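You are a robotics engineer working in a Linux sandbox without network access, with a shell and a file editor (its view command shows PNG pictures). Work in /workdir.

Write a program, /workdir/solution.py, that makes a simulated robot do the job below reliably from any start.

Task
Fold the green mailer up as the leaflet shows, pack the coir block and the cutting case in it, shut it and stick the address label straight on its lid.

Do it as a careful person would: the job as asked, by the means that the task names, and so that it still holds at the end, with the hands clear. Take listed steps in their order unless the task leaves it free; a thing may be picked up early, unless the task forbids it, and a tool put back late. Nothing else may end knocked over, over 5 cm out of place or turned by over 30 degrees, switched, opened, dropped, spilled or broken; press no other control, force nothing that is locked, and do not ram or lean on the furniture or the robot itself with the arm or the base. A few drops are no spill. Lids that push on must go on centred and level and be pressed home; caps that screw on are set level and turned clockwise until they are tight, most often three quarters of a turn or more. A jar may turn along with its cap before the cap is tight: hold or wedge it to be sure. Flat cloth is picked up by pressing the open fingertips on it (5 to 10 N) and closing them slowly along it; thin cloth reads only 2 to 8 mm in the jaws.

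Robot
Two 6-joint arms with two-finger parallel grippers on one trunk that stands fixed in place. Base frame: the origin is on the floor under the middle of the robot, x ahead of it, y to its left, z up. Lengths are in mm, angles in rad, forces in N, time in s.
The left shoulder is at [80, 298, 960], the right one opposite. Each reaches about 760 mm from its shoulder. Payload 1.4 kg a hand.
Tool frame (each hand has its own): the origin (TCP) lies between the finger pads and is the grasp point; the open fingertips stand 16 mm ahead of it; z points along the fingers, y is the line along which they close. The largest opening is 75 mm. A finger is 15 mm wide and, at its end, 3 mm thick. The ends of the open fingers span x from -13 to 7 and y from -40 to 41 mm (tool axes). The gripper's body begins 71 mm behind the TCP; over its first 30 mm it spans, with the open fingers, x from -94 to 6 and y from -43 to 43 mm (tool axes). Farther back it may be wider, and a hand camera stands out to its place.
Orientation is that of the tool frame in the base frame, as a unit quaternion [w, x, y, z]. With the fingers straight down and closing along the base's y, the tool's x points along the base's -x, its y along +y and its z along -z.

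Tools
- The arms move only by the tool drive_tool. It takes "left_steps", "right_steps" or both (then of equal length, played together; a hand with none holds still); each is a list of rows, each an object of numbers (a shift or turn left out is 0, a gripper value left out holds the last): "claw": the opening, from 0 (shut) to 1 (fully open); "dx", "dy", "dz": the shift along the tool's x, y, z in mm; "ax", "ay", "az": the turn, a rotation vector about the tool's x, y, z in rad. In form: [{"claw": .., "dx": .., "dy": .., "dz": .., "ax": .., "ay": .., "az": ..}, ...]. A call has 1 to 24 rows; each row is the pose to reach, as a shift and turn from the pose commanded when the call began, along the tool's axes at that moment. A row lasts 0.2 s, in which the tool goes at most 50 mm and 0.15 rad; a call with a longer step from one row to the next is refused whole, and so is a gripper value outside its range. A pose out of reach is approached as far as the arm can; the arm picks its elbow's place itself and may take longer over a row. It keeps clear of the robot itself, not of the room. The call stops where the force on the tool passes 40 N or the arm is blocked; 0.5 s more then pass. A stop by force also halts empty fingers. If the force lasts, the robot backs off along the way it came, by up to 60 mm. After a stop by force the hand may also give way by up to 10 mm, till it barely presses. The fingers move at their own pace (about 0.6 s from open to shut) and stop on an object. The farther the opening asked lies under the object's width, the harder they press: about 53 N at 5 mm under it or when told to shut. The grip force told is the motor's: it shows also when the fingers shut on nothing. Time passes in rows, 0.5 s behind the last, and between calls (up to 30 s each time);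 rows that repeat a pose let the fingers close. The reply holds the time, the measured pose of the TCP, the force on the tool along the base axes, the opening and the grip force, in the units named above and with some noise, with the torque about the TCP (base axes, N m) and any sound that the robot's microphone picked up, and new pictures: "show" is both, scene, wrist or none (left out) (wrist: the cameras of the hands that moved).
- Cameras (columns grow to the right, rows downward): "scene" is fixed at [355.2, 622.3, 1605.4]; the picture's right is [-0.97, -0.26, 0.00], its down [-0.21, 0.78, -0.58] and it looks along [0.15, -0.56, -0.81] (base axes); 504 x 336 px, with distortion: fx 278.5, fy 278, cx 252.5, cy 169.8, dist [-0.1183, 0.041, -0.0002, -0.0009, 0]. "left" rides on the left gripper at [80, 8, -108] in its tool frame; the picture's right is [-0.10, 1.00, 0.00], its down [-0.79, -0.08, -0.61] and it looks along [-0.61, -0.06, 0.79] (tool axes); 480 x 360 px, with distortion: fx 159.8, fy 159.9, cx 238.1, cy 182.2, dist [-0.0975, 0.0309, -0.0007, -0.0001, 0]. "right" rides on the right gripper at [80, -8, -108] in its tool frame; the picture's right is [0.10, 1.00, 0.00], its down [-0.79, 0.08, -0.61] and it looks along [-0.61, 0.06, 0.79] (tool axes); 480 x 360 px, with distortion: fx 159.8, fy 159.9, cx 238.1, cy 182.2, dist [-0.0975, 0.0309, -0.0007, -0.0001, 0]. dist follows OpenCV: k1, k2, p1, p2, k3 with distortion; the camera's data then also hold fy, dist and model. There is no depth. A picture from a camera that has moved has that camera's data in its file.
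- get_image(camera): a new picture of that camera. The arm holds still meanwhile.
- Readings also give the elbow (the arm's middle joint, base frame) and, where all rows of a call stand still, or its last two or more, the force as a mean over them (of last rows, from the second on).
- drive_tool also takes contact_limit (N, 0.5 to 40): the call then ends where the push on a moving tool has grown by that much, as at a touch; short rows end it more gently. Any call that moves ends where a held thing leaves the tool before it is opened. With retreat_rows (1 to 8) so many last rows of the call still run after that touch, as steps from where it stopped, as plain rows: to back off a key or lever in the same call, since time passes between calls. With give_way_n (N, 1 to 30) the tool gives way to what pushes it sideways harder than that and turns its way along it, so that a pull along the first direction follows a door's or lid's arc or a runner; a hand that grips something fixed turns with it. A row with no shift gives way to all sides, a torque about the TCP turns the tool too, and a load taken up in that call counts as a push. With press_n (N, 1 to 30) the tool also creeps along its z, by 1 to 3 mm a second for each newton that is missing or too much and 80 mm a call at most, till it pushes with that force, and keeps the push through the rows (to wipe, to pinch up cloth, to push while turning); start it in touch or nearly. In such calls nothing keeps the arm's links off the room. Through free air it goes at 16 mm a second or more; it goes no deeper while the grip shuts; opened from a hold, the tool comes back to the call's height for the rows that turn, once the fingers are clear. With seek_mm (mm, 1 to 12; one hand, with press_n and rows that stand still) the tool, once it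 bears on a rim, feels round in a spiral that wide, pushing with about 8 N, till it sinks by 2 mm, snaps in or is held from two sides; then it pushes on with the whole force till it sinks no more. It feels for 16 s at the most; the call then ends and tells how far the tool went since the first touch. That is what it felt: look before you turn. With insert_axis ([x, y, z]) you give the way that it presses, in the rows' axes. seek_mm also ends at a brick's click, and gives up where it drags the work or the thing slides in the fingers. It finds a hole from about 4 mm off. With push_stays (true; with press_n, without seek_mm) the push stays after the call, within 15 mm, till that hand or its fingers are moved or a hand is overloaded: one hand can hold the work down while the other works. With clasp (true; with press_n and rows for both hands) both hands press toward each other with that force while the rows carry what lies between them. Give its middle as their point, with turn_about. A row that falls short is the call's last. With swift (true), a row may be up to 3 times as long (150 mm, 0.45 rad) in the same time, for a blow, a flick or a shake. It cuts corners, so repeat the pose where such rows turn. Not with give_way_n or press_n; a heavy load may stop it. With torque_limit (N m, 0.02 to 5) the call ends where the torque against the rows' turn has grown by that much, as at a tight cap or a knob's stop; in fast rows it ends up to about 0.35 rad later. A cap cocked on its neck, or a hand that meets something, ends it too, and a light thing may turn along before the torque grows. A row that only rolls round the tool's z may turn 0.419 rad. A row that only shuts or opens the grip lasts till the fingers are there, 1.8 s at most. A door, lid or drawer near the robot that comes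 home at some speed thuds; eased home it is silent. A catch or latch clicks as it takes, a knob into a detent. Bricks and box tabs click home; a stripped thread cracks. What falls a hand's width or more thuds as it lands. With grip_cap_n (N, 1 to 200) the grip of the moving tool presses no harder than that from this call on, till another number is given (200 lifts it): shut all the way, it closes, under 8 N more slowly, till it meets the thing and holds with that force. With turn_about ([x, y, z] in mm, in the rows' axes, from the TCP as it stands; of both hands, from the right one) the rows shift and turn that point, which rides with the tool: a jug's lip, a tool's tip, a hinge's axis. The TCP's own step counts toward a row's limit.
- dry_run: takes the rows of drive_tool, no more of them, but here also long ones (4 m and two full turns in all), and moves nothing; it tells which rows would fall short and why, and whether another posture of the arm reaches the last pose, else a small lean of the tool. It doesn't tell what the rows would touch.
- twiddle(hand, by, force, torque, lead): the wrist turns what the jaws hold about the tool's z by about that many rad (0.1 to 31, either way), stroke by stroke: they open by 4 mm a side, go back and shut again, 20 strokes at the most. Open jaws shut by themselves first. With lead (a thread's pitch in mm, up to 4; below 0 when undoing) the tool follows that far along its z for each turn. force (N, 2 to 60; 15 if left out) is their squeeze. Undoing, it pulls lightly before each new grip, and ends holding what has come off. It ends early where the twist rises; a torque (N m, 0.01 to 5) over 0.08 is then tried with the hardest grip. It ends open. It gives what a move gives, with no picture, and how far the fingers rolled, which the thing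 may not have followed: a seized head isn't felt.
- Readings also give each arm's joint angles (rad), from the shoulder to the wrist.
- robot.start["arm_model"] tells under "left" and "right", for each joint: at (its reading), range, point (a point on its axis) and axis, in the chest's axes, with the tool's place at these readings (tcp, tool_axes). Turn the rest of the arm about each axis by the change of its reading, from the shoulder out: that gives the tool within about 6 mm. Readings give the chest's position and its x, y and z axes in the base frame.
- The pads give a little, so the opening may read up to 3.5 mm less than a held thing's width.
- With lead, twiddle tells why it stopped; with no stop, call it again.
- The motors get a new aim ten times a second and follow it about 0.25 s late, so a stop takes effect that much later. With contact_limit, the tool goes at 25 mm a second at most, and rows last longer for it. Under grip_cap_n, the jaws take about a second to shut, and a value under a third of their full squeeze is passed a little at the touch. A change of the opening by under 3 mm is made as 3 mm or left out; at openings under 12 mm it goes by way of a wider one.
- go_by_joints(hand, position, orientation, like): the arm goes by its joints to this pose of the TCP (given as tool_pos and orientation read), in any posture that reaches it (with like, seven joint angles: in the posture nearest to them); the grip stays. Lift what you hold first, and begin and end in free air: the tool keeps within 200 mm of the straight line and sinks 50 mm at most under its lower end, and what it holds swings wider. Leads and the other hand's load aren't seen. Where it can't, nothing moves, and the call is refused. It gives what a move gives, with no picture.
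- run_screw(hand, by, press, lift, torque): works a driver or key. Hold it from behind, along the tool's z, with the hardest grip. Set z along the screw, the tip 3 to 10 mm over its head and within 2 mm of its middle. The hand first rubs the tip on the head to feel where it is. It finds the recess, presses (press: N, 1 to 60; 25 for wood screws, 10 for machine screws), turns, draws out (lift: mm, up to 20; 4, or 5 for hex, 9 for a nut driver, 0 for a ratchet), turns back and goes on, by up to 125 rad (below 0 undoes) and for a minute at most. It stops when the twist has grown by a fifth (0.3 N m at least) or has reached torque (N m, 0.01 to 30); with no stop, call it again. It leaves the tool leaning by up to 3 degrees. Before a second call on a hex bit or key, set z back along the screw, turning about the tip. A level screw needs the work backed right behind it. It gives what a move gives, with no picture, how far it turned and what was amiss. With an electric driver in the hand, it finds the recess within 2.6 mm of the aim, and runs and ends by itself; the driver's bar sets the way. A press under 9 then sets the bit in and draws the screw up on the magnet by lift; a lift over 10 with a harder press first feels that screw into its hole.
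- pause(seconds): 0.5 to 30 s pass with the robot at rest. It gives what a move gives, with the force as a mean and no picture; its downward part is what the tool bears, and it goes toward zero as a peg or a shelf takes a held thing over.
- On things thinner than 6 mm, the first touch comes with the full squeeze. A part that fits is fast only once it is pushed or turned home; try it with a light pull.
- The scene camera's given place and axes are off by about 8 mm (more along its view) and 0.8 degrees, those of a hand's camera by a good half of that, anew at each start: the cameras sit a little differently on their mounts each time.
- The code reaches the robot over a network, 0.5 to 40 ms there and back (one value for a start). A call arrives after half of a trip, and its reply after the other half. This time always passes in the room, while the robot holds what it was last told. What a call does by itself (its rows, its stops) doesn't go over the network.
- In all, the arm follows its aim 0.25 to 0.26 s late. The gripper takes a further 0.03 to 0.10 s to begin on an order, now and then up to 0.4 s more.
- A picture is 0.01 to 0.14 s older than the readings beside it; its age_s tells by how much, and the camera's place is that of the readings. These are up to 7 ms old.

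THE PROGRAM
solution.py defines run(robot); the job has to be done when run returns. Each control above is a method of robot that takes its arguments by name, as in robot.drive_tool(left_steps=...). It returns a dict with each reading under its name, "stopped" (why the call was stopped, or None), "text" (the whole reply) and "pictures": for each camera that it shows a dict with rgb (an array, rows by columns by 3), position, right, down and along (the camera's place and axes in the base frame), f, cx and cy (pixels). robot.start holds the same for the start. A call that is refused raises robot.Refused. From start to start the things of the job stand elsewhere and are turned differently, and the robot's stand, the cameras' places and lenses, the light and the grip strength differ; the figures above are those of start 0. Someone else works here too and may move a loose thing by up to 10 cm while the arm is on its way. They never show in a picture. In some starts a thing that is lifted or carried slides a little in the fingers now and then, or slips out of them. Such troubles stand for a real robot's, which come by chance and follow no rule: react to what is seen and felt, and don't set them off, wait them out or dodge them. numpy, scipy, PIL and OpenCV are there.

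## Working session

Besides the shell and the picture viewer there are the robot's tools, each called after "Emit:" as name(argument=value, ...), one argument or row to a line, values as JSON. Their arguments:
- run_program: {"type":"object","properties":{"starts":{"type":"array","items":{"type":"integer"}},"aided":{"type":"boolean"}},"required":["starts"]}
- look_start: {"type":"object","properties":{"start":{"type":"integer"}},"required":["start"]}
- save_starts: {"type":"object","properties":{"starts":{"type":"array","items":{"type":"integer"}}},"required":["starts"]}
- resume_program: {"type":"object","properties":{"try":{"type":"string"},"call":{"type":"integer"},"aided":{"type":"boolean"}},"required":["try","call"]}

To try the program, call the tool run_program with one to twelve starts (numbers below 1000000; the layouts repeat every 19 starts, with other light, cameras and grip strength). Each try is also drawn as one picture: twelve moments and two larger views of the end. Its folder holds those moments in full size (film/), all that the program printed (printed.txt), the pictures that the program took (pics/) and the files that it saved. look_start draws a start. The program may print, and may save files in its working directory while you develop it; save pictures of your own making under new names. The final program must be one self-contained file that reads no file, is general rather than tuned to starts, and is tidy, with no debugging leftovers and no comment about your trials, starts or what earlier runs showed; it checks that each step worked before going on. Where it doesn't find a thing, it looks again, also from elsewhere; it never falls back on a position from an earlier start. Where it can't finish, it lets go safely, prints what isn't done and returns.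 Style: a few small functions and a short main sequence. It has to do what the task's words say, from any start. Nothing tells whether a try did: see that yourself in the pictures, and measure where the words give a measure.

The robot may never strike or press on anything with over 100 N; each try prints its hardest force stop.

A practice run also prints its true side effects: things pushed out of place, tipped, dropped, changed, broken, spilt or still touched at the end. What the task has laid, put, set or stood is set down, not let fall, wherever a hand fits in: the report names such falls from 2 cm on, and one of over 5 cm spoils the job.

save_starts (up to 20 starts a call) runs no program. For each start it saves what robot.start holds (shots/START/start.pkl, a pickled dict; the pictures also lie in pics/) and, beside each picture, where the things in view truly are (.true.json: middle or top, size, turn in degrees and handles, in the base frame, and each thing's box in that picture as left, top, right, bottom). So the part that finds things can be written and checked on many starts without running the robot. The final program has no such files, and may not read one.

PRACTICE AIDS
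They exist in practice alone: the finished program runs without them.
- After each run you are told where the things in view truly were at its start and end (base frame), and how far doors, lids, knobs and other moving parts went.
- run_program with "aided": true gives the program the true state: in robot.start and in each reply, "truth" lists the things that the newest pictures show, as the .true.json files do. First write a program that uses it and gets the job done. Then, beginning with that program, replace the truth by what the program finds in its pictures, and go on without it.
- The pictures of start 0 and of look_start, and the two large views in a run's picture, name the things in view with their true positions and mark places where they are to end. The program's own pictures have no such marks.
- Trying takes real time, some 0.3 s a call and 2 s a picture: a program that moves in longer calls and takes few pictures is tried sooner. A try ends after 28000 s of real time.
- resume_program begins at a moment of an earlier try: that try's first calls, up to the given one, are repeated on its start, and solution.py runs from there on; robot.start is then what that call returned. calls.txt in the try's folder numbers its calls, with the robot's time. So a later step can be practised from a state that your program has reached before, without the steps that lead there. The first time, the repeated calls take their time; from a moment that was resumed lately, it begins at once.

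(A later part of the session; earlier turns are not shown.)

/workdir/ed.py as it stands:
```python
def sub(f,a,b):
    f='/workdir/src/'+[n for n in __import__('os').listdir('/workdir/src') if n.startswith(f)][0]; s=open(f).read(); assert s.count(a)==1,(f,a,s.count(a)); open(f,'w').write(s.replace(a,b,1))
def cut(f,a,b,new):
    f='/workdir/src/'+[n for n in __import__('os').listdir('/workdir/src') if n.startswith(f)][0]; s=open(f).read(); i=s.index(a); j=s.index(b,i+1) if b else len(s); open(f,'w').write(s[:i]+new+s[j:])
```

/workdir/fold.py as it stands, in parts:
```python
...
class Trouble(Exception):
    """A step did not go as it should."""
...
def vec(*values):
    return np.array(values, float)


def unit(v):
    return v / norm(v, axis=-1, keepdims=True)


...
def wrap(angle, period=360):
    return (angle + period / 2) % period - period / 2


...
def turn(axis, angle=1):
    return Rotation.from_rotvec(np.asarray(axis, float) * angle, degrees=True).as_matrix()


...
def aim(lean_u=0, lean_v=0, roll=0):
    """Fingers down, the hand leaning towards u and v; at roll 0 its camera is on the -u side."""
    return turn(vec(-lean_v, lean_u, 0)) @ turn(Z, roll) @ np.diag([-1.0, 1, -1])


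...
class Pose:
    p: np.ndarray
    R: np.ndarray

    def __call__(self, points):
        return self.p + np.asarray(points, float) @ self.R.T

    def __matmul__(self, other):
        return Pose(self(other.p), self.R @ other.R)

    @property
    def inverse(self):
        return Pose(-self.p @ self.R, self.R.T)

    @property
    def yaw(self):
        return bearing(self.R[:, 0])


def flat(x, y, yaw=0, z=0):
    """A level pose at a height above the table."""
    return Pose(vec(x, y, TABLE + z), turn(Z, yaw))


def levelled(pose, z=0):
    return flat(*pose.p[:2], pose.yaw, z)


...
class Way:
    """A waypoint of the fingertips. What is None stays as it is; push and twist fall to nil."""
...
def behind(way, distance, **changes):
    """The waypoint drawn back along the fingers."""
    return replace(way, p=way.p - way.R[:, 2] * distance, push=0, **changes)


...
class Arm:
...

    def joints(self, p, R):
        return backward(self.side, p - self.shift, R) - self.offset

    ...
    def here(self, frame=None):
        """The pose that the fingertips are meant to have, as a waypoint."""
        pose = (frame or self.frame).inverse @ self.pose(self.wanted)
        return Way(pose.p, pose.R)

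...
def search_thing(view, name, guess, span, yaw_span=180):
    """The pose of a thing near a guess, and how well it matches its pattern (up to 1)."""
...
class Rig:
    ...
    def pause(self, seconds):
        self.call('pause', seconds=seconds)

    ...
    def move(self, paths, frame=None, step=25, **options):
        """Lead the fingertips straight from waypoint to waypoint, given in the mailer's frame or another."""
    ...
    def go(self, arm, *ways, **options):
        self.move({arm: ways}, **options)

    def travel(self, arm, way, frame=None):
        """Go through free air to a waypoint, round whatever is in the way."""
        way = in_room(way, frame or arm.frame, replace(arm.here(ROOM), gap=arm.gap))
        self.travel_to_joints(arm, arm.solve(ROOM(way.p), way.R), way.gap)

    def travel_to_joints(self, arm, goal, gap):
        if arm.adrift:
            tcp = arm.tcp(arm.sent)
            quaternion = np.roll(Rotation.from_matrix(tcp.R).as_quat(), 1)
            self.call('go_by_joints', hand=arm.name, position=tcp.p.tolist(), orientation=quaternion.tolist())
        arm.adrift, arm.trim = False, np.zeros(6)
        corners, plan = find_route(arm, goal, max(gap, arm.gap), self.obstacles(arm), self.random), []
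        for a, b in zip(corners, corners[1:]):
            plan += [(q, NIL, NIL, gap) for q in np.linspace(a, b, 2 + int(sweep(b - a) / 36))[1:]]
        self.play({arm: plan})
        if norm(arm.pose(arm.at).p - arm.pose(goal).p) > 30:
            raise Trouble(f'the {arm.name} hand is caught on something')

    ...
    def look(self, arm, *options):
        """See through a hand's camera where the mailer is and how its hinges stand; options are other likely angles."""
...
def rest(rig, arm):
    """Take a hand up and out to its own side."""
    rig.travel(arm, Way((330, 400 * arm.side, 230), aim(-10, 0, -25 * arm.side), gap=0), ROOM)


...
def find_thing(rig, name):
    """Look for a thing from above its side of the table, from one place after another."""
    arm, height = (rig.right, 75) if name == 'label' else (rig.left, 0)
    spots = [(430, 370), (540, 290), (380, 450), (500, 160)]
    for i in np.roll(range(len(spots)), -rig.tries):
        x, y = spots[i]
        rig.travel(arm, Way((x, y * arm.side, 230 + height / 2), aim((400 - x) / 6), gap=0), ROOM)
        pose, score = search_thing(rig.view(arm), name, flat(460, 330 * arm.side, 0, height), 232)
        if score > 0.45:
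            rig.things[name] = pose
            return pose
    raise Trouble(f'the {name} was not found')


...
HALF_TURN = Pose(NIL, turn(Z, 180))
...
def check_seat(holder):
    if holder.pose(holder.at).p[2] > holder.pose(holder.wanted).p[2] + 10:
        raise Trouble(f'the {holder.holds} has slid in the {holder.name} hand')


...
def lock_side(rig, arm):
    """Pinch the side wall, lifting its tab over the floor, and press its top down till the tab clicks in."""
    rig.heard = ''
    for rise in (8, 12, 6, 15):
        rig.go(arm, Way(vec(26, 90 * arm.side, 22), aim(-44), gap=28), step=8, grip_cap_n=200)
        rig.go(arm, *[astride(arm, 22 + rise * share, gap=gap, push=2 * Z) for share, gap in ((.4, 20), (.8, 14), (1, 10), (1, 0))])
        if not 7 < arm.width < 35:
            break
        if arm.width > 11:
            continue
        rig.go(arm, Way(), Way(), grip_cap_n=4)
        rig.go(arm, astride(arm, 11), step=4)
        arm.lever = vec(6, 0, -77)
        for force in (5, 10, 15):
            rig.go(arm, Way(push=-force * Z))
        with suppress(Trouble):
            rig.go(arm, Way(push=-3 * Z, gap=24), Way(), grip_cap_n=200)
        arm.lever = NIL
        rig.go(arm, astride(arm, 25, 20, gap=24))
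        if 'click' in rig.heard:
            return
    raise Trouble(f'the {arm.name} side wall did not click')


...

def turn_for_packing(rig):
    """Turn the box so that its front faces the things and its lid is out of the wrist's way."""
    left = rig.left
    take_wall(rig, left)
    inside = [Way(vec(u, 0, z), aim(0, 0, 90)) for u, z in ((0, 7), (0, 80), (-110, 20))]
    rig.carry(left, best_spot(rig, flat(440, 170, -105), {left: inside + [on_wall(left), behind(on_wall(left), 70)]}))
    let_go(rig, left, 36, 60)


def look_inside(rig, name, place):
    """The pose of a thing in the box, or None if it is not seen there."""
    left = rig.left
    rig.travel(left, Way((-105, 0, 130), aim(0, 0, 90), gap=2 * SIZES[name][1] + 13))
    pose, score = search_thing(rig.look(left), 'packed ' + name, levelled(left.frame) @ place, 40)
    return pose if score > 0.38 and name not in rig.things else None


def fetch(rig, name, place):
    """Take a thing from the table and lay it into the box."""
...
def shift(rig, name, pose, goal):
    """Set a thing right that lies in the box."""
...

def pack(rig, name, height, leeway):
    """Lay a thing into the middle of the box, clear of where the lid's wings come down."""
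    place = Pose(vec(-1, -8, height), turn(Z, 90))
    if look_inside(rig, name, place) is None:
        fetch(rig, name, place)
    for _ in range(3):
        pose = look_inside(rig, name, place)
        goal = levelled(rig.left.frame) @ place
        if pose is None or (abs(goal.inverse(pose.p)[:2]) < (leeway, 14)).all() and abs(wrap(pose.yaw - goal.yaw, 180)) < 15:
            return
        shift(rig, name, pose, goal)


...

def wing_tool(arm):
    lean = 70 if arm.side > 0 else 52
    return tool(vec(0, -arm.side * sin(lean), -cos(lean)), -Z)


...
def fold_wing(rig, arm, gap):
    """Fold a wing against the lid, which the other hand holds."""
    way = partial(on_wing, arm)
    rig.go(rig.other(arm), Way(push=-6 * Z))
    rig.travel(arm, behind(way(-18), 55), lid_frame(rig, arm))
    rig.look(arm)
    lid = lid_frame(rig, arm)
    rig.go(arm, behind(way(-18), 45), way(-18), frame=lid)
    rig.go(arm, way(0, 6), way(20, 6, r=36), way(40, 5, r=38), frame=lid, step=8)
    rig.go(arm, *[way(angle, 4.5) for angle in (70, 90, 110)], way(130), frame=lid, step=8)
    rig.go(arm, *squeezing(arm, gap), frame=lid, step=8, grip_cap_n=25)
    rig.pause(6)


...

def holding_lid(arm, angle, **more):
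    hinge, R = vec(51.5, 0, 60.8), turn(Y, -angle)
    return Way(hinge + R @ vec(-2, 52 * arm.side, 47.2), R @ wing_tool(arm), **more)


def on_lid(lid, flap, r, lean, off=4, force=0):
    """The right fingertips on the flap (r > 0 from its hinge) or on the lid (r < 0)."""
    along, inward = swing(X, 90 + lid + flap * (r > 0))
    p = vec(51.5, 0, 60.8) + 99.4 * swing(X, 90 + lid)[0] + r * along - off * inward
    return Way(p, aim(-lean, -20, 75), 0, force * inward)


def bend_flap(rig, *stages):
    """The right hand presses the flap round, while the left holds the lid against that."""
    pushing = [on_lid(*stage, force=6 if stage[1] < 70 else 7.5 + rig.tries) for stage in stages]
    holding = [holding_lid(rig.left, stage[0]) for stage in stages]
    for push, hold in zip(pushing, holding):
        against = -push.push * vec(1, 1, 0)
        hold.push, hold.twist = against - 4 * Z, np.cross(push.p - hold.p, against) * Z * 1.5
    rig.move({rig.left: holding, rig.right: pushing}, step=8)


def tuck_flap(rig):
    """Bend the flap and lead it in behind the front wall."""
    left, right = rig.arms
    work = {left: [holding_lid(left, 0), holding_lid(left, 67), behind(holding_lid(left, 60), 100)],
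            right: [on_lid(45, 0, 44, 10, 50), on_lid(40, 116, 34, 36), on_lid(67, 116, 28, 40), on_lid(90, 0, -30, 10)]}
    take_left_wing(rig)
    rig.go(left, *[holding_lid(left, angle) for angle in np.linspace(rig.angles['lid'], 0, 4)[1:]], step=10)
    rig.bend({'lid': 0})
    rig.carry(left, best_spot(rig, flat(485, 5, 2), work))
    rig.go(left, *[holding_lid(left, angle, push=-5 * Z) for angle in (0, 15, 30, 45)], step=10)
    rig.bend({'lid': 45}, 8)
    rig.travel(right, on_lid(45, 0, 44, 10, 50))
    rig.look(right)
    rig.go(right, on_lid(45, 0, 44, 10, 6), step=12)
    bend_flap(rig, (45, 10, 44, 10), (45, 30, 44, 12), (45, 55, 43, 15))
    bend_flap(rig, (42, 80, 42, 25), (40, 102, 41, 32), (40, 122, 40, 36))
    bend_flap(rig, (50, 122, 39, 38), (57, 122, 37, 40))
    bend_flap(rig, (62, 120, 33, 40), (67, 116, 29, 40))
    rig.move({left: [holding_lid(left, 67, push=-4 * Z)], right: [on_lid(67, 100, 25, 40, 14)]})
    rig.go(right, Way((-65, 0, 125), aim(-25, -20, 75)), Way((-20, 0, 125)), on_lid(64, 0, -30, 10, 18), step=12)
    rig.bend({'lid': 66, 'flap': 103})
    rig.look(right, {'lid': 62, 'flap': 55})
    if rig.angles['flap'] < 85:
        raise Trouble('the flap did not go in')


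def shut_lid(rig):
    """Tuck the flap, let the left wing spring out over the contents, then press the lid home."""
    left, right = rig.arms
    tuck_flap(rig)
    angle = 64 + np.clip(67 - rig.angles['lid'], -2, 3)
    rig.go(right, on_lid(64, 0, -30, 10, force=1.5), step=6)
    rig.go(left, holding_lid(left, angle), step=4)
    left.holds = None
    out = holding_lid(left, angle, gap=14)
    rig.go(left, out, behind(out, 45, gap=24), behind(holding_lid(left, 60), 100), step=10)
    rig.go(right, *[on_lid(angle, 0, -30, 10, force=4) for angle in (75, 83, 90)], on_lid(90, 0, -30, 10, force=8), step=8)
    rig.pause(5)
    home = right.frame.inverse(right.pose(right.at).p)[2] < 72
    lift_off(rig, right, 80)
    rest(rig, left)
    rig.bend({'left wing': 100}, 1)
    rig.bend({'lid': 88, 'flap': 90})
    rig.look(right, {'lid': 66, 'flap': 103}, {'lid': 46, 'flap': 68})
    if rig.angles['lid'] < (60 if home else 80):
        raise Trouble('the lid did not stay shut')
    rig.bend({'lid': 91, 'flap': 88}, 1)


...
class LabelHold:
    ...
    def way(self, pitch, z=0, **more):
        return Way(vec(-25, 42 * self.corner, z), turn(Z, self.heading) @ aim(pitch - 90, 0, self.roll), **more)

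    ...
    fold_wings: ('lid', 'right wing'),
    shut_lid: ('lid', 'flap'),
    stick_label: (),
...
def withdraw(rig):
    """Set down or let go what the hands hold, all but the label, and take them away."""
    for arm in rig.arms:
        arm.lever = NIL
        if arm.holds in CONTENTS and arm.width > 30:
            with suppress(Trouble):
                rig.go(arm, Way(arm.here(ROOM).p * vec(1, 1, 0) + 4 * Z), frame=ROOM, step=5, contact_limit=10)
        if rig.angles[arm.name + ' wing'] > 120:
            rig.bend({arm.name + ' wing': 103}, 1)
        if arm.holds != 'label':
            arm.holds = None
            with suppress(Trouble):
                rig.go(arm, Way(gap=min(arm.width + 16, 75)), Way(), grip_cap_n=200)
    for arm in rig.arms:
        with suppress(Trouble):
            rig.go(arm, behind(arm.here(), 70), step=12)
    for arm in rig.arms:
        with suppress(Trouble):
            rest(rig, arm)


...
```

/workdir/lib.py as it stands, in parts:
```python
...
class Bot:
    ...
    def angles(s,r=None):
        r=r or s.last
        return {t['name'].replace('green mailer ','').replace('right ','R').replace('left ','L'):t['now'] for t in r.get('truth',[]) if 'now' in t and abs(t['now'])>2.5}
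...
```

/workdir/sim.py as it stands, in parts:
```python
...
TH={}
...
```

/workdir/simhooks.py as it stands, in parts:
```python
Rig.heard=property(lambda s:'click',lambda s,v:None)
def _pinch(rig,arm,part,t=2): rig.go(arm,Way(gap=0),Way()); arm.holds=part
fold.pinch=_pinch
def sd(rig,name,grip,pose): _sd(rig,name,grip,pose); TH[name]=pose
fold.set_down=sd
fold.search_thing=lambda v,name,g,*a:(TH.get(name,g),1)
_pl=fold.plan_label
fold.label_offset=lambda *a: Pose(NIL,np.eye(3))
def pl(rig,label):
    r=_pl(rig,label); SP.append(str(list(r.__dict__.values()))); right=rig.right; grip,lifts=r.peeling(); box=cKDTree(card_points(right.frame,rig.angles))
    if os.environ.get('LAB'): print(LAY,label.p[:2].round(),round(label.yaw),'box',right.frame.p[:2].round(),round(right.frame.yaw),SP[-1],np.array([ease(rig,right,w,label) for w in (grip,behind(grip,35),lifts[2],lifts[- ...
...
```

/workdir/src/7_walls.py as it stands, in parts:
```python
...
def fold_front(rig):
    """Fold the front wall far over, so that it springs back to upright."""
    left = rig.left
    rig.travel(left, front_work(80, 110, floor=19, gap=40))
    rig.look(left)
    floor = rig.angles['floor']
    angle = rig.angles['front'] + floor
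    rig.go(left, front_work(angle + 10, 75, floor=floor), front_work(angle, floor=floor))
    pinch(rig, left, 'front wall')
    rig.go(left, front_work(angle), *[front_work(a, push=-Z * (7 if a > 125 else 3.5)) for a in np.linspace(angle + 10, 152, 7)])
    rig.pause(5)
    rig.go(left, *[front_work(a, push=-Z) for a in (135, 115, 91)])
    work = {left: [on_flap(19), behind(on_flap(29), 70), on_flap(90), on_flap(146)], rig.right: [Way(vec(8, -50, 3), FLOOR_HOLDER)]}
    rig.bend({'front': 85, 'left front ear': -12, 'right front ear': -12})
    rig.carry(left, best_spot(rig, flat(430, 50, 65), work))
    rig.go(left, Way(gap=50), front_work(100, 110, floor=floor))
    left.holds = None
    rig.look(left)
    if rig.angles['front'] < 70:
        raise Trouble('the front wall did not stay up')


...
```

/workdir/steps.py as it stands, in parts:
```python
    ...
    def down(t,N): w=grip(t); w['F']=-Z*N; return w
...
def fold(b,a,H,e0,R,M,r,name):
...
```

```bash
cd /workdir && grep -E "fold_wing|TROUBLE|LOOK" runs/098_start20/log.txt | sed -n '/fold_wing/,$p' | grep -A28 -m1 "fold_wing l" | cut -c1-200 | grep -v "^--" | head -50; for r in 22 23 30 34 36; do echo $r; grep -E "^[0-9]+ fold_wing r " runs/098_start$r/log.txt | head -6 | cut -c1-80; done
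```

```text
324 LOOK fold_wing l 0.86/143 [429  -5   3] -1.9 tilt [-0.3  0.4] err [-0.7 -0.8] 1.0 front:90/? back:90/90 lid:-4/-0 Lfear:90/? Lbear:90/? Louter:90/? Ltop:90/87 Linner:90/? Rfear:90/89 Rbear:90/89 R
325 fold_wing l [ 76 115 108] d [-1 -2 -2] 
326 fold_wing l [ 48 116 108] d [-10  -6  -4] 
327 fold_wing l [ 46  65 108] d [-6  0 -2] 
328 fold_wing l [ 53  52 108] d [-7  0 -4] w 11.3 
332 fold_wing l [ 53  52 108] d [-5  0 -6] w 6.4 
334 LOOK fold_wing r 0.81/117 [428  -5   0] -0.3 tilt [0.7 0.1] err [-0.7  1.2] 0.3 front:90/? back:90/90 Lfear:90/89 Lbear:90/89 Louter:90/90 Ltop:90/87 Linner:90/93 Lwing:172/172 Rfear:90/? Rbear:90
335 fold_wing r [  73 -115  108] d [-2  2 -1] 
336 fold_wing r [  45 -116  108] d [-23   9  -5] 
337 fold_wing r [ 43 -65 108] d [2 2 1] 
338 fold_wing r [ 44 -52 108] d [ 1  1 -2] 
342 LOOK review r 0.94/119 [429  -5  -2] -0.6 tilt [-0.3  0.1] err [1.1 2.3] 0.6 front:90/90 back:90/90 Lfear:90/89 Lbear:90/89 Louter:90/90 Ltop:90/87 Linner:90/93 Lwing:172/172 Rfear:90/? Rbear:90/?
TROUBLE the right wing did not stay in fold_wings:1682
351 LOOK review l 0.91/118 [439  -4   0] -1.0 tilt [-0.1  0.3] err [ 2.8 -1.2] 0.2 front:90/90 back:90/90 Lfear:90/89 Lbear:90/89 Louter:90/90 Ltop:90/87 Linner:90/93 Lwing:103/104 Rfear:90/89 Rbear:9
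352 LOOK review l 0.94/119 [439  -4   1] -1.0 tilt [0.  0.3] err [ 2.9 -1.2] 0.1 front:90/90 back:90/90 Lfear:90/89 Lbear:90/89 Louter:90/90 Ltop:90/87 Linner:90/93 Lwing:103/104 Rfear:90/89 Rbear:90/
355 LOOK take_lid r 0.88/113 [438  -5   1] -0.7 tilt [0.1 0.7] err [ 1.8 -2.4] 0.4 front:90/90 back:90/90 Lfear:90/? Lbear:90/? Louter:90/? Ltop:90/? Linner:90/? Lwing:103/104 Rfear:90/89 Rbear:90/89 
359 fold_wing r [ 52 -60 108] d [-2  0 -2] w 2.0 
361 LOOK fold_wing l 0.89/151 [436  -2   3] -0.7 tilt [-0.3  0.4] err [-0.3 -0.3] 0.4 front:90/? back:90/90 Lfear:90/? Lbear:90/89 Louter:90/? Ltop:90/87 Linner:90/? Lwing:103/104 Rfear:90/89 Rbear:90
362 fold_wing l [ 74 115 108] d [-1 -1 -2] 
363 fold_wing l [ 47 116 108] d [-25 -13  -2] 
364 fold_wing l [ 44  65 108] d [ 0 -1  1] 
365 fold_wing l [ 51  52 108] d [-1  0 -1] w 6.7 
369 fold_wing l [ 51  52 108] d [ 0  0 -3] w 6.4 
371 LOOK fold_wing r 0.82/125 [441  -7   2] 2.2 tilt [0.1 0.4] err [ 0.8 -2.4] 1.6 front:90/? back:90/90 Lfear:90/89 Lbear:90/89 Louter:90/90 Ltop:90/87 Linner:90/93 Lwing:172/172 Rfear:90/? Rbear:90/
372 fold_wing r [  74 -115  108] d [-1  2  0] 
373 fold_wing r [  46 -116  108] d [-26  11  -5] 
374 fold_wing r [ 44 -65 108] d [2 2 0] 
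375 fold_wing r [ 44 -52 108] d [-1  1 -2] 
379 LOOK review r 0.94/120 [441  -2  -3] 1.4 tilt [-0.4  0.2] err [0.8 2.1] 0.8 front:90/90 back:90/90 Lfear:90/89 Lbear:90/89 Louter:90/90 Ltop:90/87 Linner:90/93 Lwing:172/172 Rfear:90/? Rbear:90/? 
22
310 fold_wing r [ 51 -60 108] d [ 0 -1 -4] w 2.0 
324 fold_wing r [  76 -115  108] d [-1  0 -1] 
325 fold_wing r [  48 -116  108] d [-16   7  -6] 
326 fold_wing r [ 46 -65 108] d [-2  1 -1] 
327 fold_wing r [ 46 -52 108] d [ 0 -4 -3] w 16.0 
23
381 fold_wing r [ 51 -60 108] d [ 0  0 -4] w 2.2 
395 fold_wing r [  76 -115  108] d [-1  0 -2] 
396 fold_wing r [  48 -116  108] d [-15   8  -4] 
397 fold_wing r [ 46 -65 108] d [-3  1 -1] 
398 fold_wing r [ 47 -52 108] d [-1 -3 -2] 
30
308 fold_wing r [ 51 -60 108] d [-2  0 -5] w 2.1 
322 fold_wing r [  75 -115  108] d [-3  2  0] 
323 fold_wing r [  47 -116  108] d [-14   8  -6] 
324 fold_wing r [ 45 -65 108] d [-5  1  0] 
325 fold_wing r [ 46 -52 108] d [-1 -3 -2] w 16.6 
34
299 fold_wing r [ 52 -60 108] d [-1  1 -4] w 2.2 
313 fold_wing r [  75 -115  108] d [-1  2  5] 
314 fold_wing r [  47 -116  108] d [-13   9  -3] 
315 fold_wing r [ 45 -65 108] d [-5  1 -2] 
316 fold_wing r [ 45 -52 108] d [-2 -4 -3] 
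36
311 fold_wing r [ 51 -60 108] d [-1  2 -5] w 2.2 
325 fold_wing r [  76 -115  108] d [1 3 1] 
326 fold_wing r [  48 -116  108] d [-13   6  -6] 
327 fold_wing r [ 46 -65 108] d [-3  1 -1] 
328 fold_wing r [ 46 -52 108] d [-3 -3 -4] 
```

```bash
cd /workdir && grep -n "pose(.*\.at)" src/*.py | cut -c1-170; cat > tmp/e1.py <<'EOF'
from ed import *
sub('2', '''    def joints(self, p, R):
''', '''    @property
    def lag(self):
        """How far the fingertips are from where they are meant to be, in the mailer's axes."""
        return (self.pose(self.at).p - self.pose(self.wanted).p) @ self.frame.R

    def joints(self, p, R):
''')
sub('4', "if norm(arm.pose(arm.at).p - arm.pose(goal).p) > 30:", "if norm(arm.lag) > 30:")
sub('8_', "if holder.pose(holder.at).p[2] > holder.pose(holder.wanted).p[2] + 10:", "if holder.lag[2] > 10:")
sub('8_', '''        for force in (5, 10, 15):
            rig.go(arm, Way(push=-force * Z))
''', '''        with suppress(Trouble):
            for force in (5, 10, 15):
                rig.go(arm, Way(push=-force * Z))
''')
sub('9', '''            rig.go(arm, behind(arm.here(), 70), step=12)
''', '''            rig.go(arm, behind(arm.here(), 70), step=12)
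        with suppress(Trouble):
            rig.go(arm, Way(arm.here().p + 50 * Z))
''')
sub('9', '''    shut_lid: (''', '''    centre_case: (),
    shut_lid: (''')
sub('6', "flat(460, 330 * arm.side, 0, height), 232)", "flat(460, np.clip(y, 300, 400) * arm.side, 0, height), 232)")
sub('8p', '''    rig.go(arm, way(0, 6), way(20, 6, r=36), way(40, 5, r=38), frame=lid, step=8)
''', '''    rig.go(arm, way(0, 3.5), way(20, 3.5), frame=lid, step=8)
    for force in (3.5, 6, 8.5):
        rig.go(arm, way(45, force, r=35), frame=lid, step=8)
        if arm.lag[0] < 5:
            break
''')
cut('8p', 'def pack(rig, name, height, leeway):', 'def wing_tool(arm):', '''def pack(rig, name, place, leeway):
    """Lay a thing into the middle of the box, clear of where the lid's wings come down."""
    if look_inside(rig, name, place) is None:
        fetch(rig, name, place)
    for _ in range(3):
        pose = look_inside(rig, name, place)
        goal = levelled(rig.left.frame) @ place
        if pose is None or (abs(goal.inverse(pose.p)[:2]) < (leeway, 14)).all() and abs(wrap(pose.yaw - goal.yaw, 180)) < 15:
            return
        shift(rig, name, pose, goal)


def pack_block(rig):
    pack(rig, 'coir block', BLOCK_PLACE, 14)


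def pack_case(rig):
    pack(rig, 'cutting case', CASE_PLACE, 7)


''')
sub('8p', '''def turn_for_packing(rig):''', '''BLOCK_PLACE, CASE_PLACE = Pose(vec(-1, -8, 3), turn(Z, 90)), Pose(vec(-1, -6, 20), turn(Z, 97))


def turn_for_packing(rig):''')
sub('8p', '''def holding_lid(arm, angle, **more):''', '''def centre_case(rig):
    """Draw the case back with a fingertip, should it have slid to where a wing or the flap comes down."""
    right = rig.right
    for _ in range(4):
        rig.travel(right, Way((-15, 15, 105), aim(-30, -20, 75), gap=0))
        view = rig.look(right)
        fits = [search_thing(view, 'packed cutting case', right.frame @ place, 28, 15) for place in (CASE_PLACE, CASE_PLACE @ HALF_TURN)]
        pose, score = max(fits, key=lambda fit: fit[1])
        start, goal = right.frame.inverse(pose.p) * vec(1, 1, 0) + 36 * Z, vec(-1, -4, 36)
        if score < 0.3 or norm(goal - start) < 12:
            break
        rig.go(right, Way(start + 16 * Z), step=15)
        rig.go(right, Way(start, push=-3 * Z), Way(goal, push=1.5 * unit(goal - start) - 3 * Z), Way(goal + 25 * Z), step=4)
    rest(rig, right)


def holding_lid(arm, angle, **more):''')
cut('8p', 'def bend_flap(rig, *stages):', 'def tuck_flap(rig):', '''def press_flap(rig, stages, extra):
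    """The right hand presses on the flap, while the left holds the lid against that."""
    pushing = [on_lid(*stage, force=extra + (6 if stage[1] < 70 else 7.5)) for stage in stages]
    holding = [holding_lid(rig.left, stage[0]) for stage in stages]
    for push, hold in zip(pushing, holding):
        against = -push.push * vec(1, 1, 0)
        hold.push, hold.twist = against - 4 * Z, np.cross(push.p - hold.p, against) * Z * 1.5
    rig.move({rig.left: holding, rig.right: pushing}, step=8)


def bend_flap(rig):
    """Bend the flap round and lower the lid with it, pressing harder where the flap does not follow."""
    extra = 0
    for stages in ([(45, 10, 44, 10), (45, 30, 44, 12)], [(45, 55, 43, 15)], [(42, 80, 42, 25)], [(40, 102, 41, 32), (40, 122, 40, 36)],
                   [(50, 122, 39, 38), (57, 122, 37, 40)], [(62, 120, 33, 40), (67, 116, 29, 40)]):
        press_flap(rig, stages, extra)
        while rig.right.lag[2] > 9:
            extra += 1.5
            if extra > 6:
                raise Trouble('the flap did not bend')
            press_flap(rig, stages[-1:], extra)


''')
sub('8p', '''    bend_flap(rig, (45, 10, 44, 10), (45, 30, 44, 12), (45, 55, 43, 15))
    bend_flap(rig, (42, 80, 42, 25), (40, 102, 41, 32), (40, 122, 40, 36))
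    bend_flap(rig, (50, 122, 39, 38), (57, 122, 37, 40))
    bend_flap(rig, (62, 120, 33, 40), (67, 116, 29, 40))
''', '''    bend_flap(rig)
''')
sub('8p', "rig.look(right, {'lid': 62, 'flap': 55})", "rig.look(right, {'lid': 62, 'flap': 55}, {'lid': 66, 'flap': 5})")
cut('8p', 'def shut_lid(rig):', "    rig.pause(5)\n    home", '''def hand_over_lid(rig):
    """The right hand keeps the lid down, while the left lets its wing spring out over the contents."""
    left, right = rig.arms
    angle = 64 + np.clip(67 - rig.angles['lid'], -2, 3)
    rig.go(right, on_lid(64, 0, -30, 10, force=1.5), step=6)
    rig.go(left, holding_lid(left, angle), step=4)
    left.holds = None
    out = holding_lid(left, angle, gap=14)
    rig.go(left, out, behind(out, 45, gap=24), behind(holding_lid(left, 60), 100), step=10)


def shut_lid(rig):
    """Tuck the flap, unless it is in, and press the lid home."""
    left, right = rig.arms
    if rig.angles['lid'] < 60:
        tuck_flap(rig)
        hand_over_lid(rig)
    else:
        rig.travel(right, on_lid(rig.angles['lid'], 0, -30, 10, 25))
    ways = [on_lid(angle, 0, -30, 10, force=4) for angle in (75, 83, 90)]
    rig.go(right, *ways, on_lid(90, 0, -30, 10, force=8 + rig.tries), step=8)
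''')
EOF
PYTHONPATH=. python tmp/e1.py && grep -n "\.at)" src/8q*.py src/7*.py src/6*.py; sed -n 1,60p src/7_walls.py | grep -n -A12 "^def rest"; cat b; sed -n 1,60p sim.py
```

```text
src/4_rig.py:89:        if norm(arm.pose(arm.at).p - arm.pose(goal).p) > 30:
src/4_rig.py:108:        return View(picture, arm.pose(arm.at) @ arm.mount)
src/6_things.py:64:    if pose.inverse(arm.pose(arm.at).p)[2] > grip.p[2] + 7:
src/8_sides.py:84:    if holder.pose(holder.at).p[2] > holder.pose(holder.wanted).p[2] + 10:
src/8p_lid.py:232:    home = right.frame.inverse(right.pose(right.at).p)[2] < 72
src/8q_label.py:63:    if right.pose(right.at).p[2] < right.pose(right.wanted).p[2] - 15:
src/8q_label.py:63:    if right.pose(right.at).p[2] < right.pose(right.wanted).p[2] - 15:
src/6_things.py:64:    if pose.inverse(arm.pose(arm.at).p)[2] > grip.p[2] + 7:
#!/bin/bash
# ./b [extra cfg] : dev build with the usual quiet list
/workdir/build "dict(quiet=('travel','survey','rest','stroke','park','settle','pick','bring','set_down'), $1)"
#!/usr/bin/env python3
"""offline rehearsal: sim.py layouts [from-step] [-v]; perfect perception, random joint offsets; reports tight margins"""
import sys,pickle,json,os; sys.path.insert(0,'/workdir')
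import fold
from fold import *
from scipy.spatial import ConvexHull
np.set_printoptions(precision=1,suppress=True,linewidth=200)
EDGE=[338,285,240,295,325,295,325,384,290,270,240,290,334,345,275,225,315,280,245]
def box(x,y,h): return np.array([(a,b,-c) for a in x for b in y for c in h],float)
NAMES='tip+ fin+ tip- fin- plate motor cam stalk wrist fore'.split()
def hand(a,q,w):
    out=[]
    for g in (1,-1):
        f=lambda h,x,t: box((x,5),(g*w/2,g*(w/2+t)),(h,))
        out+=[np.vstack([f(0,-6,2.5),f(22,-24,5.5)]),np.vstack([f(22,-24,5.5),f(45,-48,15),f(65,-72,23),f(77,-95,23)])]
    out+=[box((-98,6),(-43,43),(77,100)),box((-72,-16),(-28,28),(100,225)),box((65,100),(-18,18),(112,152)),box((-16,70),(-5,5),(130,140))]
    p,R,P,A=forward(a.side,q+a.offset); Hs=[p+H@R.T for H in out]
    def ring(c,n):
        e=unit(np.cross(n,(.3,.5,.8))); f=np.cross(n,e); return np.array([c+32*(e*cos(t)+f*sin(t)) for t in range(0,360,45)])
    cube=lambda c,r: c+r*np.array([(x,y,z) for x in(-1,1) for y in(-1,1) for z in(-1,1)])
    Hs+=[np.vstack([ring(P[4]+A[4]*25,A[4]),ring(P[4]-A[4]*98,A[4])]),np.vstack([cube(P[3],28),cube(P[2],28)])]
    return [H+a.shift for H in Hs]
def dense(H):
    i,j=np.triu_indices(len(H),1); return np.vstack([H[i]+(H[j]-H[i])*t for t in (0,.33,.67,1)])
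def dist(P,E): return (P@E[:,:3].T+E[:,3]).max(1).min()
def caller():
    f=sys._getframe(2); n=[]
    while f and len(n)<2:
        if f.f_code.co_name not in('play','move','go','travel_to_joints','<listcomp>'): n.append(f'{f.f_code.co_name}:{f.f_lineno}')
        f=f.f_back
    return '<'.join(n)
V='-v' in sys.argv; args=[a for a in sys.argv[1:] if a!='-v']; ON=[False]; WORST={}
def play(rig,plans,**k):
    N=len(next(iter(plans.values()))); who=caller(); rep={}
    def note(k,v,tag=''): rep[k]=min(rep.get(k,(1e9,'')),(v,tag))
    if ON[0]:
      fix=rig.fixtures(); card=card_points(rig.left.frame,rig.angles); pan=panel_at(FACES)[card[:,2]>742]; card=card[card[:,2]>742]
      for i in list(range(0,N,3))+[N-1]:
        st={a:(plans[a][i][0],plans[a][i][3]) if a in plans else (a.wanted,a.gap) for a in rig.arms}; H={a:hand(a,*st[a]) for a in st}
        for a in plans:
            E=[ConvexHull(h).equations for h in H[a]]; O=np.vstack([dense(h) for h in H[rig.other(a)]]); n=a.name[0]
            note('gap',min(dist(O,e) for e in E)); note(n+'slack',slack(st[a][0]),f'j{np.minimum(st[a][0]-LOWEST,HIGHEST-st[a][0]).argmin()}'); note(n+'trunk',trunk_room(a.side,st[a][0]))
            note(n+'low',min(h[:,2].min() for h in H[a][4:])-735)
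            for nm,e in zip(NAMES,E):
                note(n+'fix',dist(fix,e),nm)
                if len(card) and (not a.holds or nm[:3] not in('tip','fin')) and nm[:3]!='tip': d=(card@e[:,:3].T+e[:,3]).max(1); note(n+'card',d.min()-1.5,nm+'/'+list(PANELS)[pan[d.argmin()]])
      lim=dict(gap=25,slack=3,trunk=15,low=15,fix=12,card=6 if V else -99)
      bad={k:v for k,v in rep.items() if v[0]<lim[k if k=='gap' else k[1:]]}
      if V: print('  ',who,N,*[f'{k}={v[0]:.0f}{v[1]}' for k,v in bad.items()])
      for k,v in bad.items(): WORST.setdefault((who,k),[]).append(f'{LAY}:{v[0]:.0f}{v[1]}')
    for a,p in plans.items():
        for row in p: a.command(*row)
        a.q=a.sent=a.wanted; a.drift=np.zeros(6); a.width=max(a.gap,8 if 'wing' in who or 'lock' in who else 2)
Rig.play=play; Rig.pause=lambda *a:None; Rig.look=lambda *a,**k:None; Rig.view=lambda *a:None; fold.check_held=lambda *a:None
TH={}
fold.search_thing=lambda v,name,*a:(TH[name],1)
_sd=fold.set_down
def sd(rig,name,pose,grip): _sd(rig,name,pose,grip); TH[name]=pose
fold.set_down=sd
_bs=fold.best_spot; SP=[]
```

```bash
cd /workdir && sed -n 58,66p src/8q_label.py; sed -i 's/if right.pose(right.at).p\[2\] < right.pose(right.wanted).p\[2\] - 15:/if right.lag[2] < -15:/' src/8q_label.py; sed -n 60,100p sim.py; ./b ''; ./sim.py 0 fold_wings -v 2>&1 | grep -E "centre_case|TROUBLE|Error|press_flap" | head -30
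```

```text
    """Pinch the label and lift it; if it clings to the feeder, let it go again."""
    right = rig.right
    rig.go(right, behind(grip, 30), grip, frame=label, step=10)
    rig.go(right, Way(gap=0), Way(), grip_cap_n=200)
    rig.go(right, *lifts[:5], Way(), Way(), frame=label, step=4)
    if right.pose(right.at).p[2] < right.pose(right.wanted).p[2] - 15:
        rig.go(right, lifts[1], replace(grip, gap=0), grip, Way(), behind(grip, 35), frame=label, step=6)
        return False
    rig.go(right, *lifts[5:], frame=label, step=6)
_bs=fold.best_spot; SP=[]
def bs(*a,**k): r=_bs(*a,**k); SP.append(f'{r.p[0]:.0f},{r.p[1]:.0f},{r.yaw:.0f}'); return r
fold.best_spot=bs
if os.path.exists('/workdir/simhooks.py'): exec(open('/workdir/simhooks.py').read())
class Fake: pass
for LAY in (range(19) if args[0]=='all' else map(int,args[0].split(','))):
    r=Fake(); r.start=pickle.load(open(f'/workdir/shots/{LAY}/start.pkl','rb')); rig=Rig(r); T={}
    for c in('left','right','scene'):
        j=json.load(open(f'/workdir/shots/{LAY}/pics/000_{c}.true.json')); T.update({t['name']:t for t in (j['things'] if isinstance(j,dict) else j)})
    lid=[8,-17,54,4,-71,6,15,10,9,59,-32,-4,-170,151,-55,4,-31,15,-2][LAY]; rig.put_mailer(flat(*T['green mailer']['centre'][:2],lid)); rig.edge=EDGE[LAY]; rig.end=525 if LAY==17 else 600
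    for k in CONTENTS: TH[k]=flat(*T[k]['centre'][:2],T[k]['yaw'])
    t=T['address label']; TH['label']=flat(*t['centre'][:2],t['yaw']+90,75); rng=np.random.default_rng(LAY+int(os.environ.get('SEED',0))*100); SP.clear()
    for a in rig.arms:
        a.offset=rng.normal(size=6)*vec(.01,.01,.01,.055,.03,.045)*float(os.environ.get('OFF',1)); m=vec(450,150*a.side,800); a.shift=m-forward(a.side,backward(a.side,m,aim())+a.offset)[0]
    ON[0]=False; [rest(rig,a) for a in rig.arms]
    try:
        for s in list(STEPS)[1:]:
            ON[0]|=len(args)<2 or s.__name__==args[1]; s(rig)
    except Trouble as e:
        import traceback; print(LAY,'TROUBLE',e,[f'{f.name}:{f.lineno}' for f in traceback.extract_tb(e.__traceback__)[1:4]])
    if V or os.environ.get('SP'): print(LAY,EDGE[LAY],*SP)
if not V:
    for k,v in WORST.items(): print(*k,*v[:9])
   travel:678<centre_case:1702 21
   press_flap:1733<bend_flap:1741 4
   press_flap:1733<bend_flap:1741 3
   press_flap:1733<bend_flap:1741 2 rcard=3fin-/flap
   press_flap:1733<bend_flap:1741 4 gap=22 rcard=-10fin-/flap
   press_flap:1733<bend_flap:1741 4 gap=18 rcard=-8fin-/flap
   press_flap:1733<bend_flap:1741 2 gap=19 rcard=2plate/flap
```

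```bash
cd /workdir && cat simhooks.py | head -30
```

```text
Rig.heard=property(lambda s:'click',lambda s,v:None)
def _pinch(rig,arm,part,t=2): rig.go(arm,Way(gap=0),Way()); arm.holds=part
fold.pinch=_pinch
def sd(rig,name,grip,pose): _sd(rig,name,grip,pose); TH[name]=pose
fold.set_down=sd
fold.search_thing=lambda v,name,g,*a:(TH.get(name,g),1)
_pl=fold.plan_label
fold.label_offset=lambda *a: Pose(NIL,np.eye(3))
def pl(rig,label):
    r=_pl(rig,label); SP.append(str(list(r.__dict__.values()))); right=rig.right; grip,lifts=r.peeling(); box=cKDTree(card_points(right.frame,rig.angles))
    if os.environ.get('LAB'): print(LAY,label.p[:2].round(),round(label.yaw),'box',right.frame.p[:2].round(),round(right.frame.yaw),SP[-1],np.array([ease(rig,right,w,label) for w in (grip,behind(grip,35),lifts[2],lifts[-1])]+[ease(rig,right,w,right.frame@r.place) for w in (r.laying(),behind(r.laying(30),45))]+[clearance(right.spheres(right.joints(label(grip.p),label.R@grip.R),20),box).min()]).round())
    return r
fold.plan_label=pl
_li=fold.look_inside
def li(rig,name,place): _li(rig,name,place); return None
fold.look_inside=li
fold.check_seat=lambda *a:None
```

```bash
cd /workdir && cat >> simhooks.py <<'EOF'
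CNT=[0]
def st(v,name,g,*a):
    if name=='packed cutting case':
        CNT[0]+=1; k=(CNT[0]-1)//2%3
        return Pose(g(vec((24,-20,0)[k],0,0)),g.R),1
    return TH.get(name,g),1
fold.search_thing=st
EOF
(./sim.py 0,1,2,3,4,5 centre_case > tmp/s1.txt 2>&1 &  ./sim.py 6,7,8,9,10,11 centre_case > tmp/s2.txt 2>&1 & ./sim.py 12,13,14,15,16,17,18 centre_case > tmp/s3.txt 2>&1; wait); sleep 5; grep -hE "centre_case|TROUBLE|Error" tmp/s[123].txt | cut -c1-200; ./sim.py 0 centre_case -v 2>&1 | grep -E "centre_case"
```

```text
centre_case:1710<<module>:77 gap 0:22 1:22 2:22 3:22 4:22 5:22
centre_case:1710<<module>:77 gap 6:22 7:22 8:22 9:22 10:22 11:22
travel:678<centre_case:1702 gap 6:22
centre_case:1710<<module>:77 gap 12:22 13:22 14:22 15:22 16:22 17:22 18:22
   travel:678<centre_case:1702 21
   centre_case:1709<<module>:77 5
   centre_case:1710<<module>:77 17 gap=22
   travel:678<centre_case:1702 5
```

```bash
cd /workdir && grep "=====" runs/098_start33/log.txt | tail -4; ./b 'show=("centre_case",), resume="098_start33/shut_lid", first="centre_case", stop="stick_label"'
```

```text
===== pack_case call 354 844s
===== turn_for_shutting call 373 870s
===== fold_wings call 379 890s
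===== shut_lid call 408 992s
```

Emit:
resume_program(
  try="098_start33",
  call=408,
  aided=true,
)

```text
start 33: the program ran to its end; ended at 885 s after 35 calls; force stops 0; side effects: none; picture: runs/100_start33/film.png
truly, at the start (base frame, mm): green mailer middle [436.0, -30.0, 736.0], turned -145.0 degrees; coir block middle [404.0, 190.0, 743.0], turned 94.0 degrees; green mailer inside top [439.0, -33.0, 738.0], turned -145.0 degrees; cutting case middle [535.0, 277.0, 743.0], turned 58.0 degrees; address label middle [434.0, -366.0, 810.0], turned -96.0 degrees; green mailer front wall middle [390.0, 36.0, 736.0], turned to 0.0 degrees (shut 90.0, open 0.0); green mailer right wall top middle [307.0, -121.0, 736.0], turned to -0.0 degrees (shut 90.0, open 0.0); green mailer right outer wall middle [334.0, -102.0, 736.0], turned to -0.0 degrees (shut 90.0, open 0.0); green mailer right inner wall middle [281.0, -140.0, 736.0], turned to -0.0 degrees (shut 90.0, open 0.0); green mailer right front ear middle [296.0, -31.0, 736.0], turned to -0.0 degrees (shut 90.0, open 0.0); green mailer right back ear middle [388.0, -161.0, 736.0], turned to 0.0 degrees (shut 90.0, open 0.0); green mailer left front ear middle [484.0, 101.0, 736.0], turned to -0.0 degrees (shut 90.0, open 0.0); green mailer right lid wing middle [442.0, -222.0, 736.0], turned to 0.0 degrees (shut 90.0, open 0.0); green mailer back wall middle [483.0, -96.0, 736.0], turned to -0.0 degrees (shut 90.0, open 0.0); green mailer left outer wall middle [539.0, 42.0, 736.0], turned to -0.0 degrees (shut 90.0, open 0.0); green mailer lid middle [529.0, -161.0, 736.0], turned to -0.0 degrees (shut 90.0, open 0.0)
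truly, at the end (base frame, mm): green mailer middle [477.0, -5.0, 736.0], turned -89.0 degrees; coir block middle [474.0, -7.0, 746.0], turned -89.0 degrees; cutting case middle [483.0, -8.0, 763.0], turned 90.0 degrees; address label middle [434.0, -366.0, 810.0], turned -96.0 degrees; green mailer lid middle [477.0, -5.0, 793.0], turned to 91.4 degrees (shut 90.0, open 0.0); green mailer right wall top middle [479.0, -97.0, 796.0], turned to 88.4 degrees (shut 90.0, open 0.0); green mailer front wall middle [425.0, -6.0, 766.0], turned to 89.2 degrees (shut 90.0, open 0.0); green mailer tuck flap middle [428.0, -6.0, 765.0], turned to 88.2 degrees (shut 90.0, open 0.0); green mailer left wall top middle [475.0, 88.0, 796.0], turned to 84.1 degrees (shut 90.0, open 0.0); green mailer right lid wing middle [479.0, -88.0, 772.0], turned to 93.5 degrees (shut 90.0, open 0.0); green mailer back wall middle [528.0, -4.0, 766.0], turned to 91.3 degrees (shut 90.0, open 0.0); green mailer right inner wall middle [478.0, -94.0, 767.0], turned to 90.9 degrees (shut 90.0, open 0.0); green mailer right front ear middle [449.0, -98.0, 765.0], turned to 89.4 degrees (shut 90.0, open 0.0); green mailer right outer wall middle [479.0, -101.0, 766.0], turned to 89.5 degrees (shut 90.0, open 0.0); green mailer left inner wall middle [475.0, 84.0, 768.0], turned to 95.2 degrees (shut 90.0, open 0.0); green mailer right back ear middle [507.0, -97.0, 764.0], turned to 89.5 degrees (shut 90.0, open 0.0)
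truly, parts that move: green mailer front wall turns from 90 (shut) to 0 (open) degrees: 0 at the start, -0.2 to 149 on the way, 89.2 at the end; green mailer right wall top turns from 90 (shut) to 0 (open) degrees: -0 at the start, -0 to 98 on the way, 88.4 at the end; green mailer right outer wall turns from 90 (shut) to 0 (open) degrees: -0 at the start, -0 to 90.4 on the way, 89.5 at the end; green mailer right inner wall turns from 90 (shut) to 0 (open) degrees: -0 at the start, -0 to 110.6 on the way, 90.9 at the end; green mailer right front ear turns from 90 (shut) to 0 (open) degrees: -0 at the start, -29.1 to 153.1 on the way, 89.4 at the end; green mailer right back ear turns from 90 (shut) to 0 (open) degrees: 0 at the start, -1.2 to 157.4 on the way, 89.5 at the end; green mailer left front ear turns from 90 (shut) to 0 (open) degrees: -0 at the start, -29.1 to 155 on the way, 89.4 at the end; green mailer right lid wing turns from 90 (shut) to 0 (open) degrees: 0 at the start, 0 to 159.3 on the way, 93.5 at the end
```

```bash
cd /workdir && cut -c1-190 runs/100_start33/log.txt; ls runs/100_start33/*.jpg | head -20
```

```text
resume 098_start33/shut_lid
===== centre_case call 408 1015s
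   searched 0.68 93 -> 0.43 54
410 LOOK centre_case r 0.68/93 [448  13   3] 0.3 tilt [ 0.8 -0.1] err [16.2  6.3] -0.8 front:90/90 back:90/90 lid:4/-1 flap:-3/-1 Lfear:90/89 Lbear:90/89 Louter:90/90 Ltop:90/84 Linner:90/95
410 THING packed cutting case [430. -17.] 91 0.59 err [-0.7  2.8] -0.2
410 THING packed cutting case [429.  30.] -88 0.12 err [-1.5 50.4] 1.2
411 centre_case r [-18 -29  52] d [-1 -1 -1] |  coir[-1 -3 11] cutt[ -1 -26  28] Lwing:172 front:90 Ltop:84 back:90 Rwing:94 @[432   6] 1.1
412 centre_case r [-1 -4 61] d [-1 -1 -3] |  coir[-1 -3 11] cutt[23  0 28] Lwing:172 back:90 front:90 Ltop:84 Rwing:94 Linner:95 @[432   6] 1.1
   searched 0.69 97 -> 0.38 38
414 LOOK centre_case r 0.69/97 [443  10   1] 0.5 tilt [ 0.2 -0.8] err [10.9  4.1] -0.6 front:90/90 back:90/90 flap:-4/-1 Lfear:90/89 Lbear:90/89 Louter:90/90 Ltop:90/84 Linner:90/95 Lwing:17
414 THING packed cutting case [458.  10.] 90 0.61 err [3.  3.4] 0.4
414 THING packed cutting case [442.   8.] -108 0.13 err [-13.2   1.4] -18.5
415 centre_case r [16  0 52] d [-1 -2 -2] |  coir[-1 -3 11] cutt[23  0 28] Lwing:172 back:90 Ltop:84 front:90 Rwing:94 Linner:95 @[432   6] 1.1
416 centre_case r [-1 -4 61] d [-1 -1 -1] |  coir[-1 -3 11] cutt[10 -5 28] Lwing:172 front:90 back:90 Ltop:84 Rwing:94 Linner:95 @[432   6] 1.1
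   searched 0.6 83 -> 0.41 55
418 LOOK centre_case r 0.60/83 [446  11   2] 0.6 tilt [ 0.2 -0.5] err [14.4  4.2] -0.6 front:90/90 back:90/90 lid:4/-1 flap:-3/-1 Lfear:90/89 Lbear:90/89 Louter:90/90 Ltop:90/84 Linner:90/95
418 THING packed cutting case [445.   5.] 90 0.61 err [2.6 3.1] 0.5
418 THING packed cutting case [434.   7.] -103 0.13 err [-7.6  5.5] -12.8
===== shut_lid call 419 1064s
420 tuck_flap l [ 50  52 108] d [-2  1 -2] w 5.7 
   spot tuck_flap<shut_lid [485.   5.] -2 edge 287
421 carry l [103  43 108] d [-4  1 -4] w 5.7 
422 tuck_flap l [17 52 93] d [-3  1 -3] w 5.7 
424 LOOK tuck_flap r 0.82/73 [485   8  -1] -0.8 tilt [-0.6 -0.1] err [ 3.9 10.4] -0.8 front:90/90 back:90/91 lid:47/43 flap:-3/-1 Lfear:90/89 Lbear:90/90 Louter:90/90 Ltop:90/84 Linner:90/95
425 tuck_flap r [-46   0 166] d [ 0  1 -1] 
426 press_flap l [17 52 93] d [-2  1 -7] w 5.7 
426 press_flap r [-60   0 146] d [-2 -2 -1] 
427 press_flap l [17 52 93] d [-4 -1 -6] w 5.7 
427 press_flap r [-62   0 128] d [-3 -3 -4] 
428 press_flap l [18 52 95] d [-4 -1 -5] w 5.7 
428 press_flap r [-53   0 116] d [ 2 -5 -5] 
429 press_flap l [20 52 96] d [-6 -3 -4] w 5.7 
429 press_flap r [-29   0 100] d [ 3 -8  1] 
430 press_flap l [11 52 85] d [-8 -2 -4] w 5.7 
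430 press_flap r [-37   0  78] d [ 6 -6  2] 
431 press_flap l [ 7 52 77] d [-11  -4  -3] w 5.7 
431 press_flap r [-42   0  70] d [ 5 -7 -2] 
432 tuck_flap l [ 7 52 77] d [-7 -2 -3] w 5.7 
432 tuck_flap r [-59   0  78] d [0 0 1] 
433 tuck_flap r [ -3   0 107] d [ 0 -2  0] 
   options 0.86/76 0.48/44 0.54/44
434 LOOK tuck_flap r 0.86/76 [479  -4   4] 2.5 tilt [ 0.3 -0.3] err [-0.6 -0.5] 0.2 front:90/90 back:90/91 lid:68/67 flap:102/105 Lfear:90/89 Lbear:90/90 Louter:90/90 Ltop:90/84 Linner:90/95
435 hand_over_lid r [-9  0 95] d [-4 -1 -4] 
436 hand_over_lid l [ 9 52 80] d [-5 -2 -4] w 5.7 
437 hand_over_lid l [-20 146 100] d [-2  2  0] 
438 shut_lid r [-18   0  65] d [ -7  -2 -11] 
440 lift_off r [-18   0 145] d [-4  1 -3] 
   options 0.84/87 0.90/95 0.68/76
443 LOOK shut_lid r 0.90/95 [478  -3   3] 0.8 tilt [ 0.6 -1.1] err [1.1 2.5] -0.3 front:90/89 back:90/91 lid:84/91 flap:103/88 Lfear:90/? Lbear:90/? Louter:90/? Ltop:90/84 Linner:90/? Lwing:
===== stick_label call 443 1129s
end 443 1129s
runs/100_start33/c410_right.jpg
runs/100_start33/c411_right.jpg
runs/100_start33/c412_right.jpg
runs/100_start33/c414_right.jpg
runs/100_start33/c415_right.jpg
runs/100_start33/c416_right.jpg
runs/100_start33/c418_right.jpg
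runs/100_start33/c424_right.jpg
runs/100_start33/c434_right.jpg
runs/100_start33/c443_right.jpg
```

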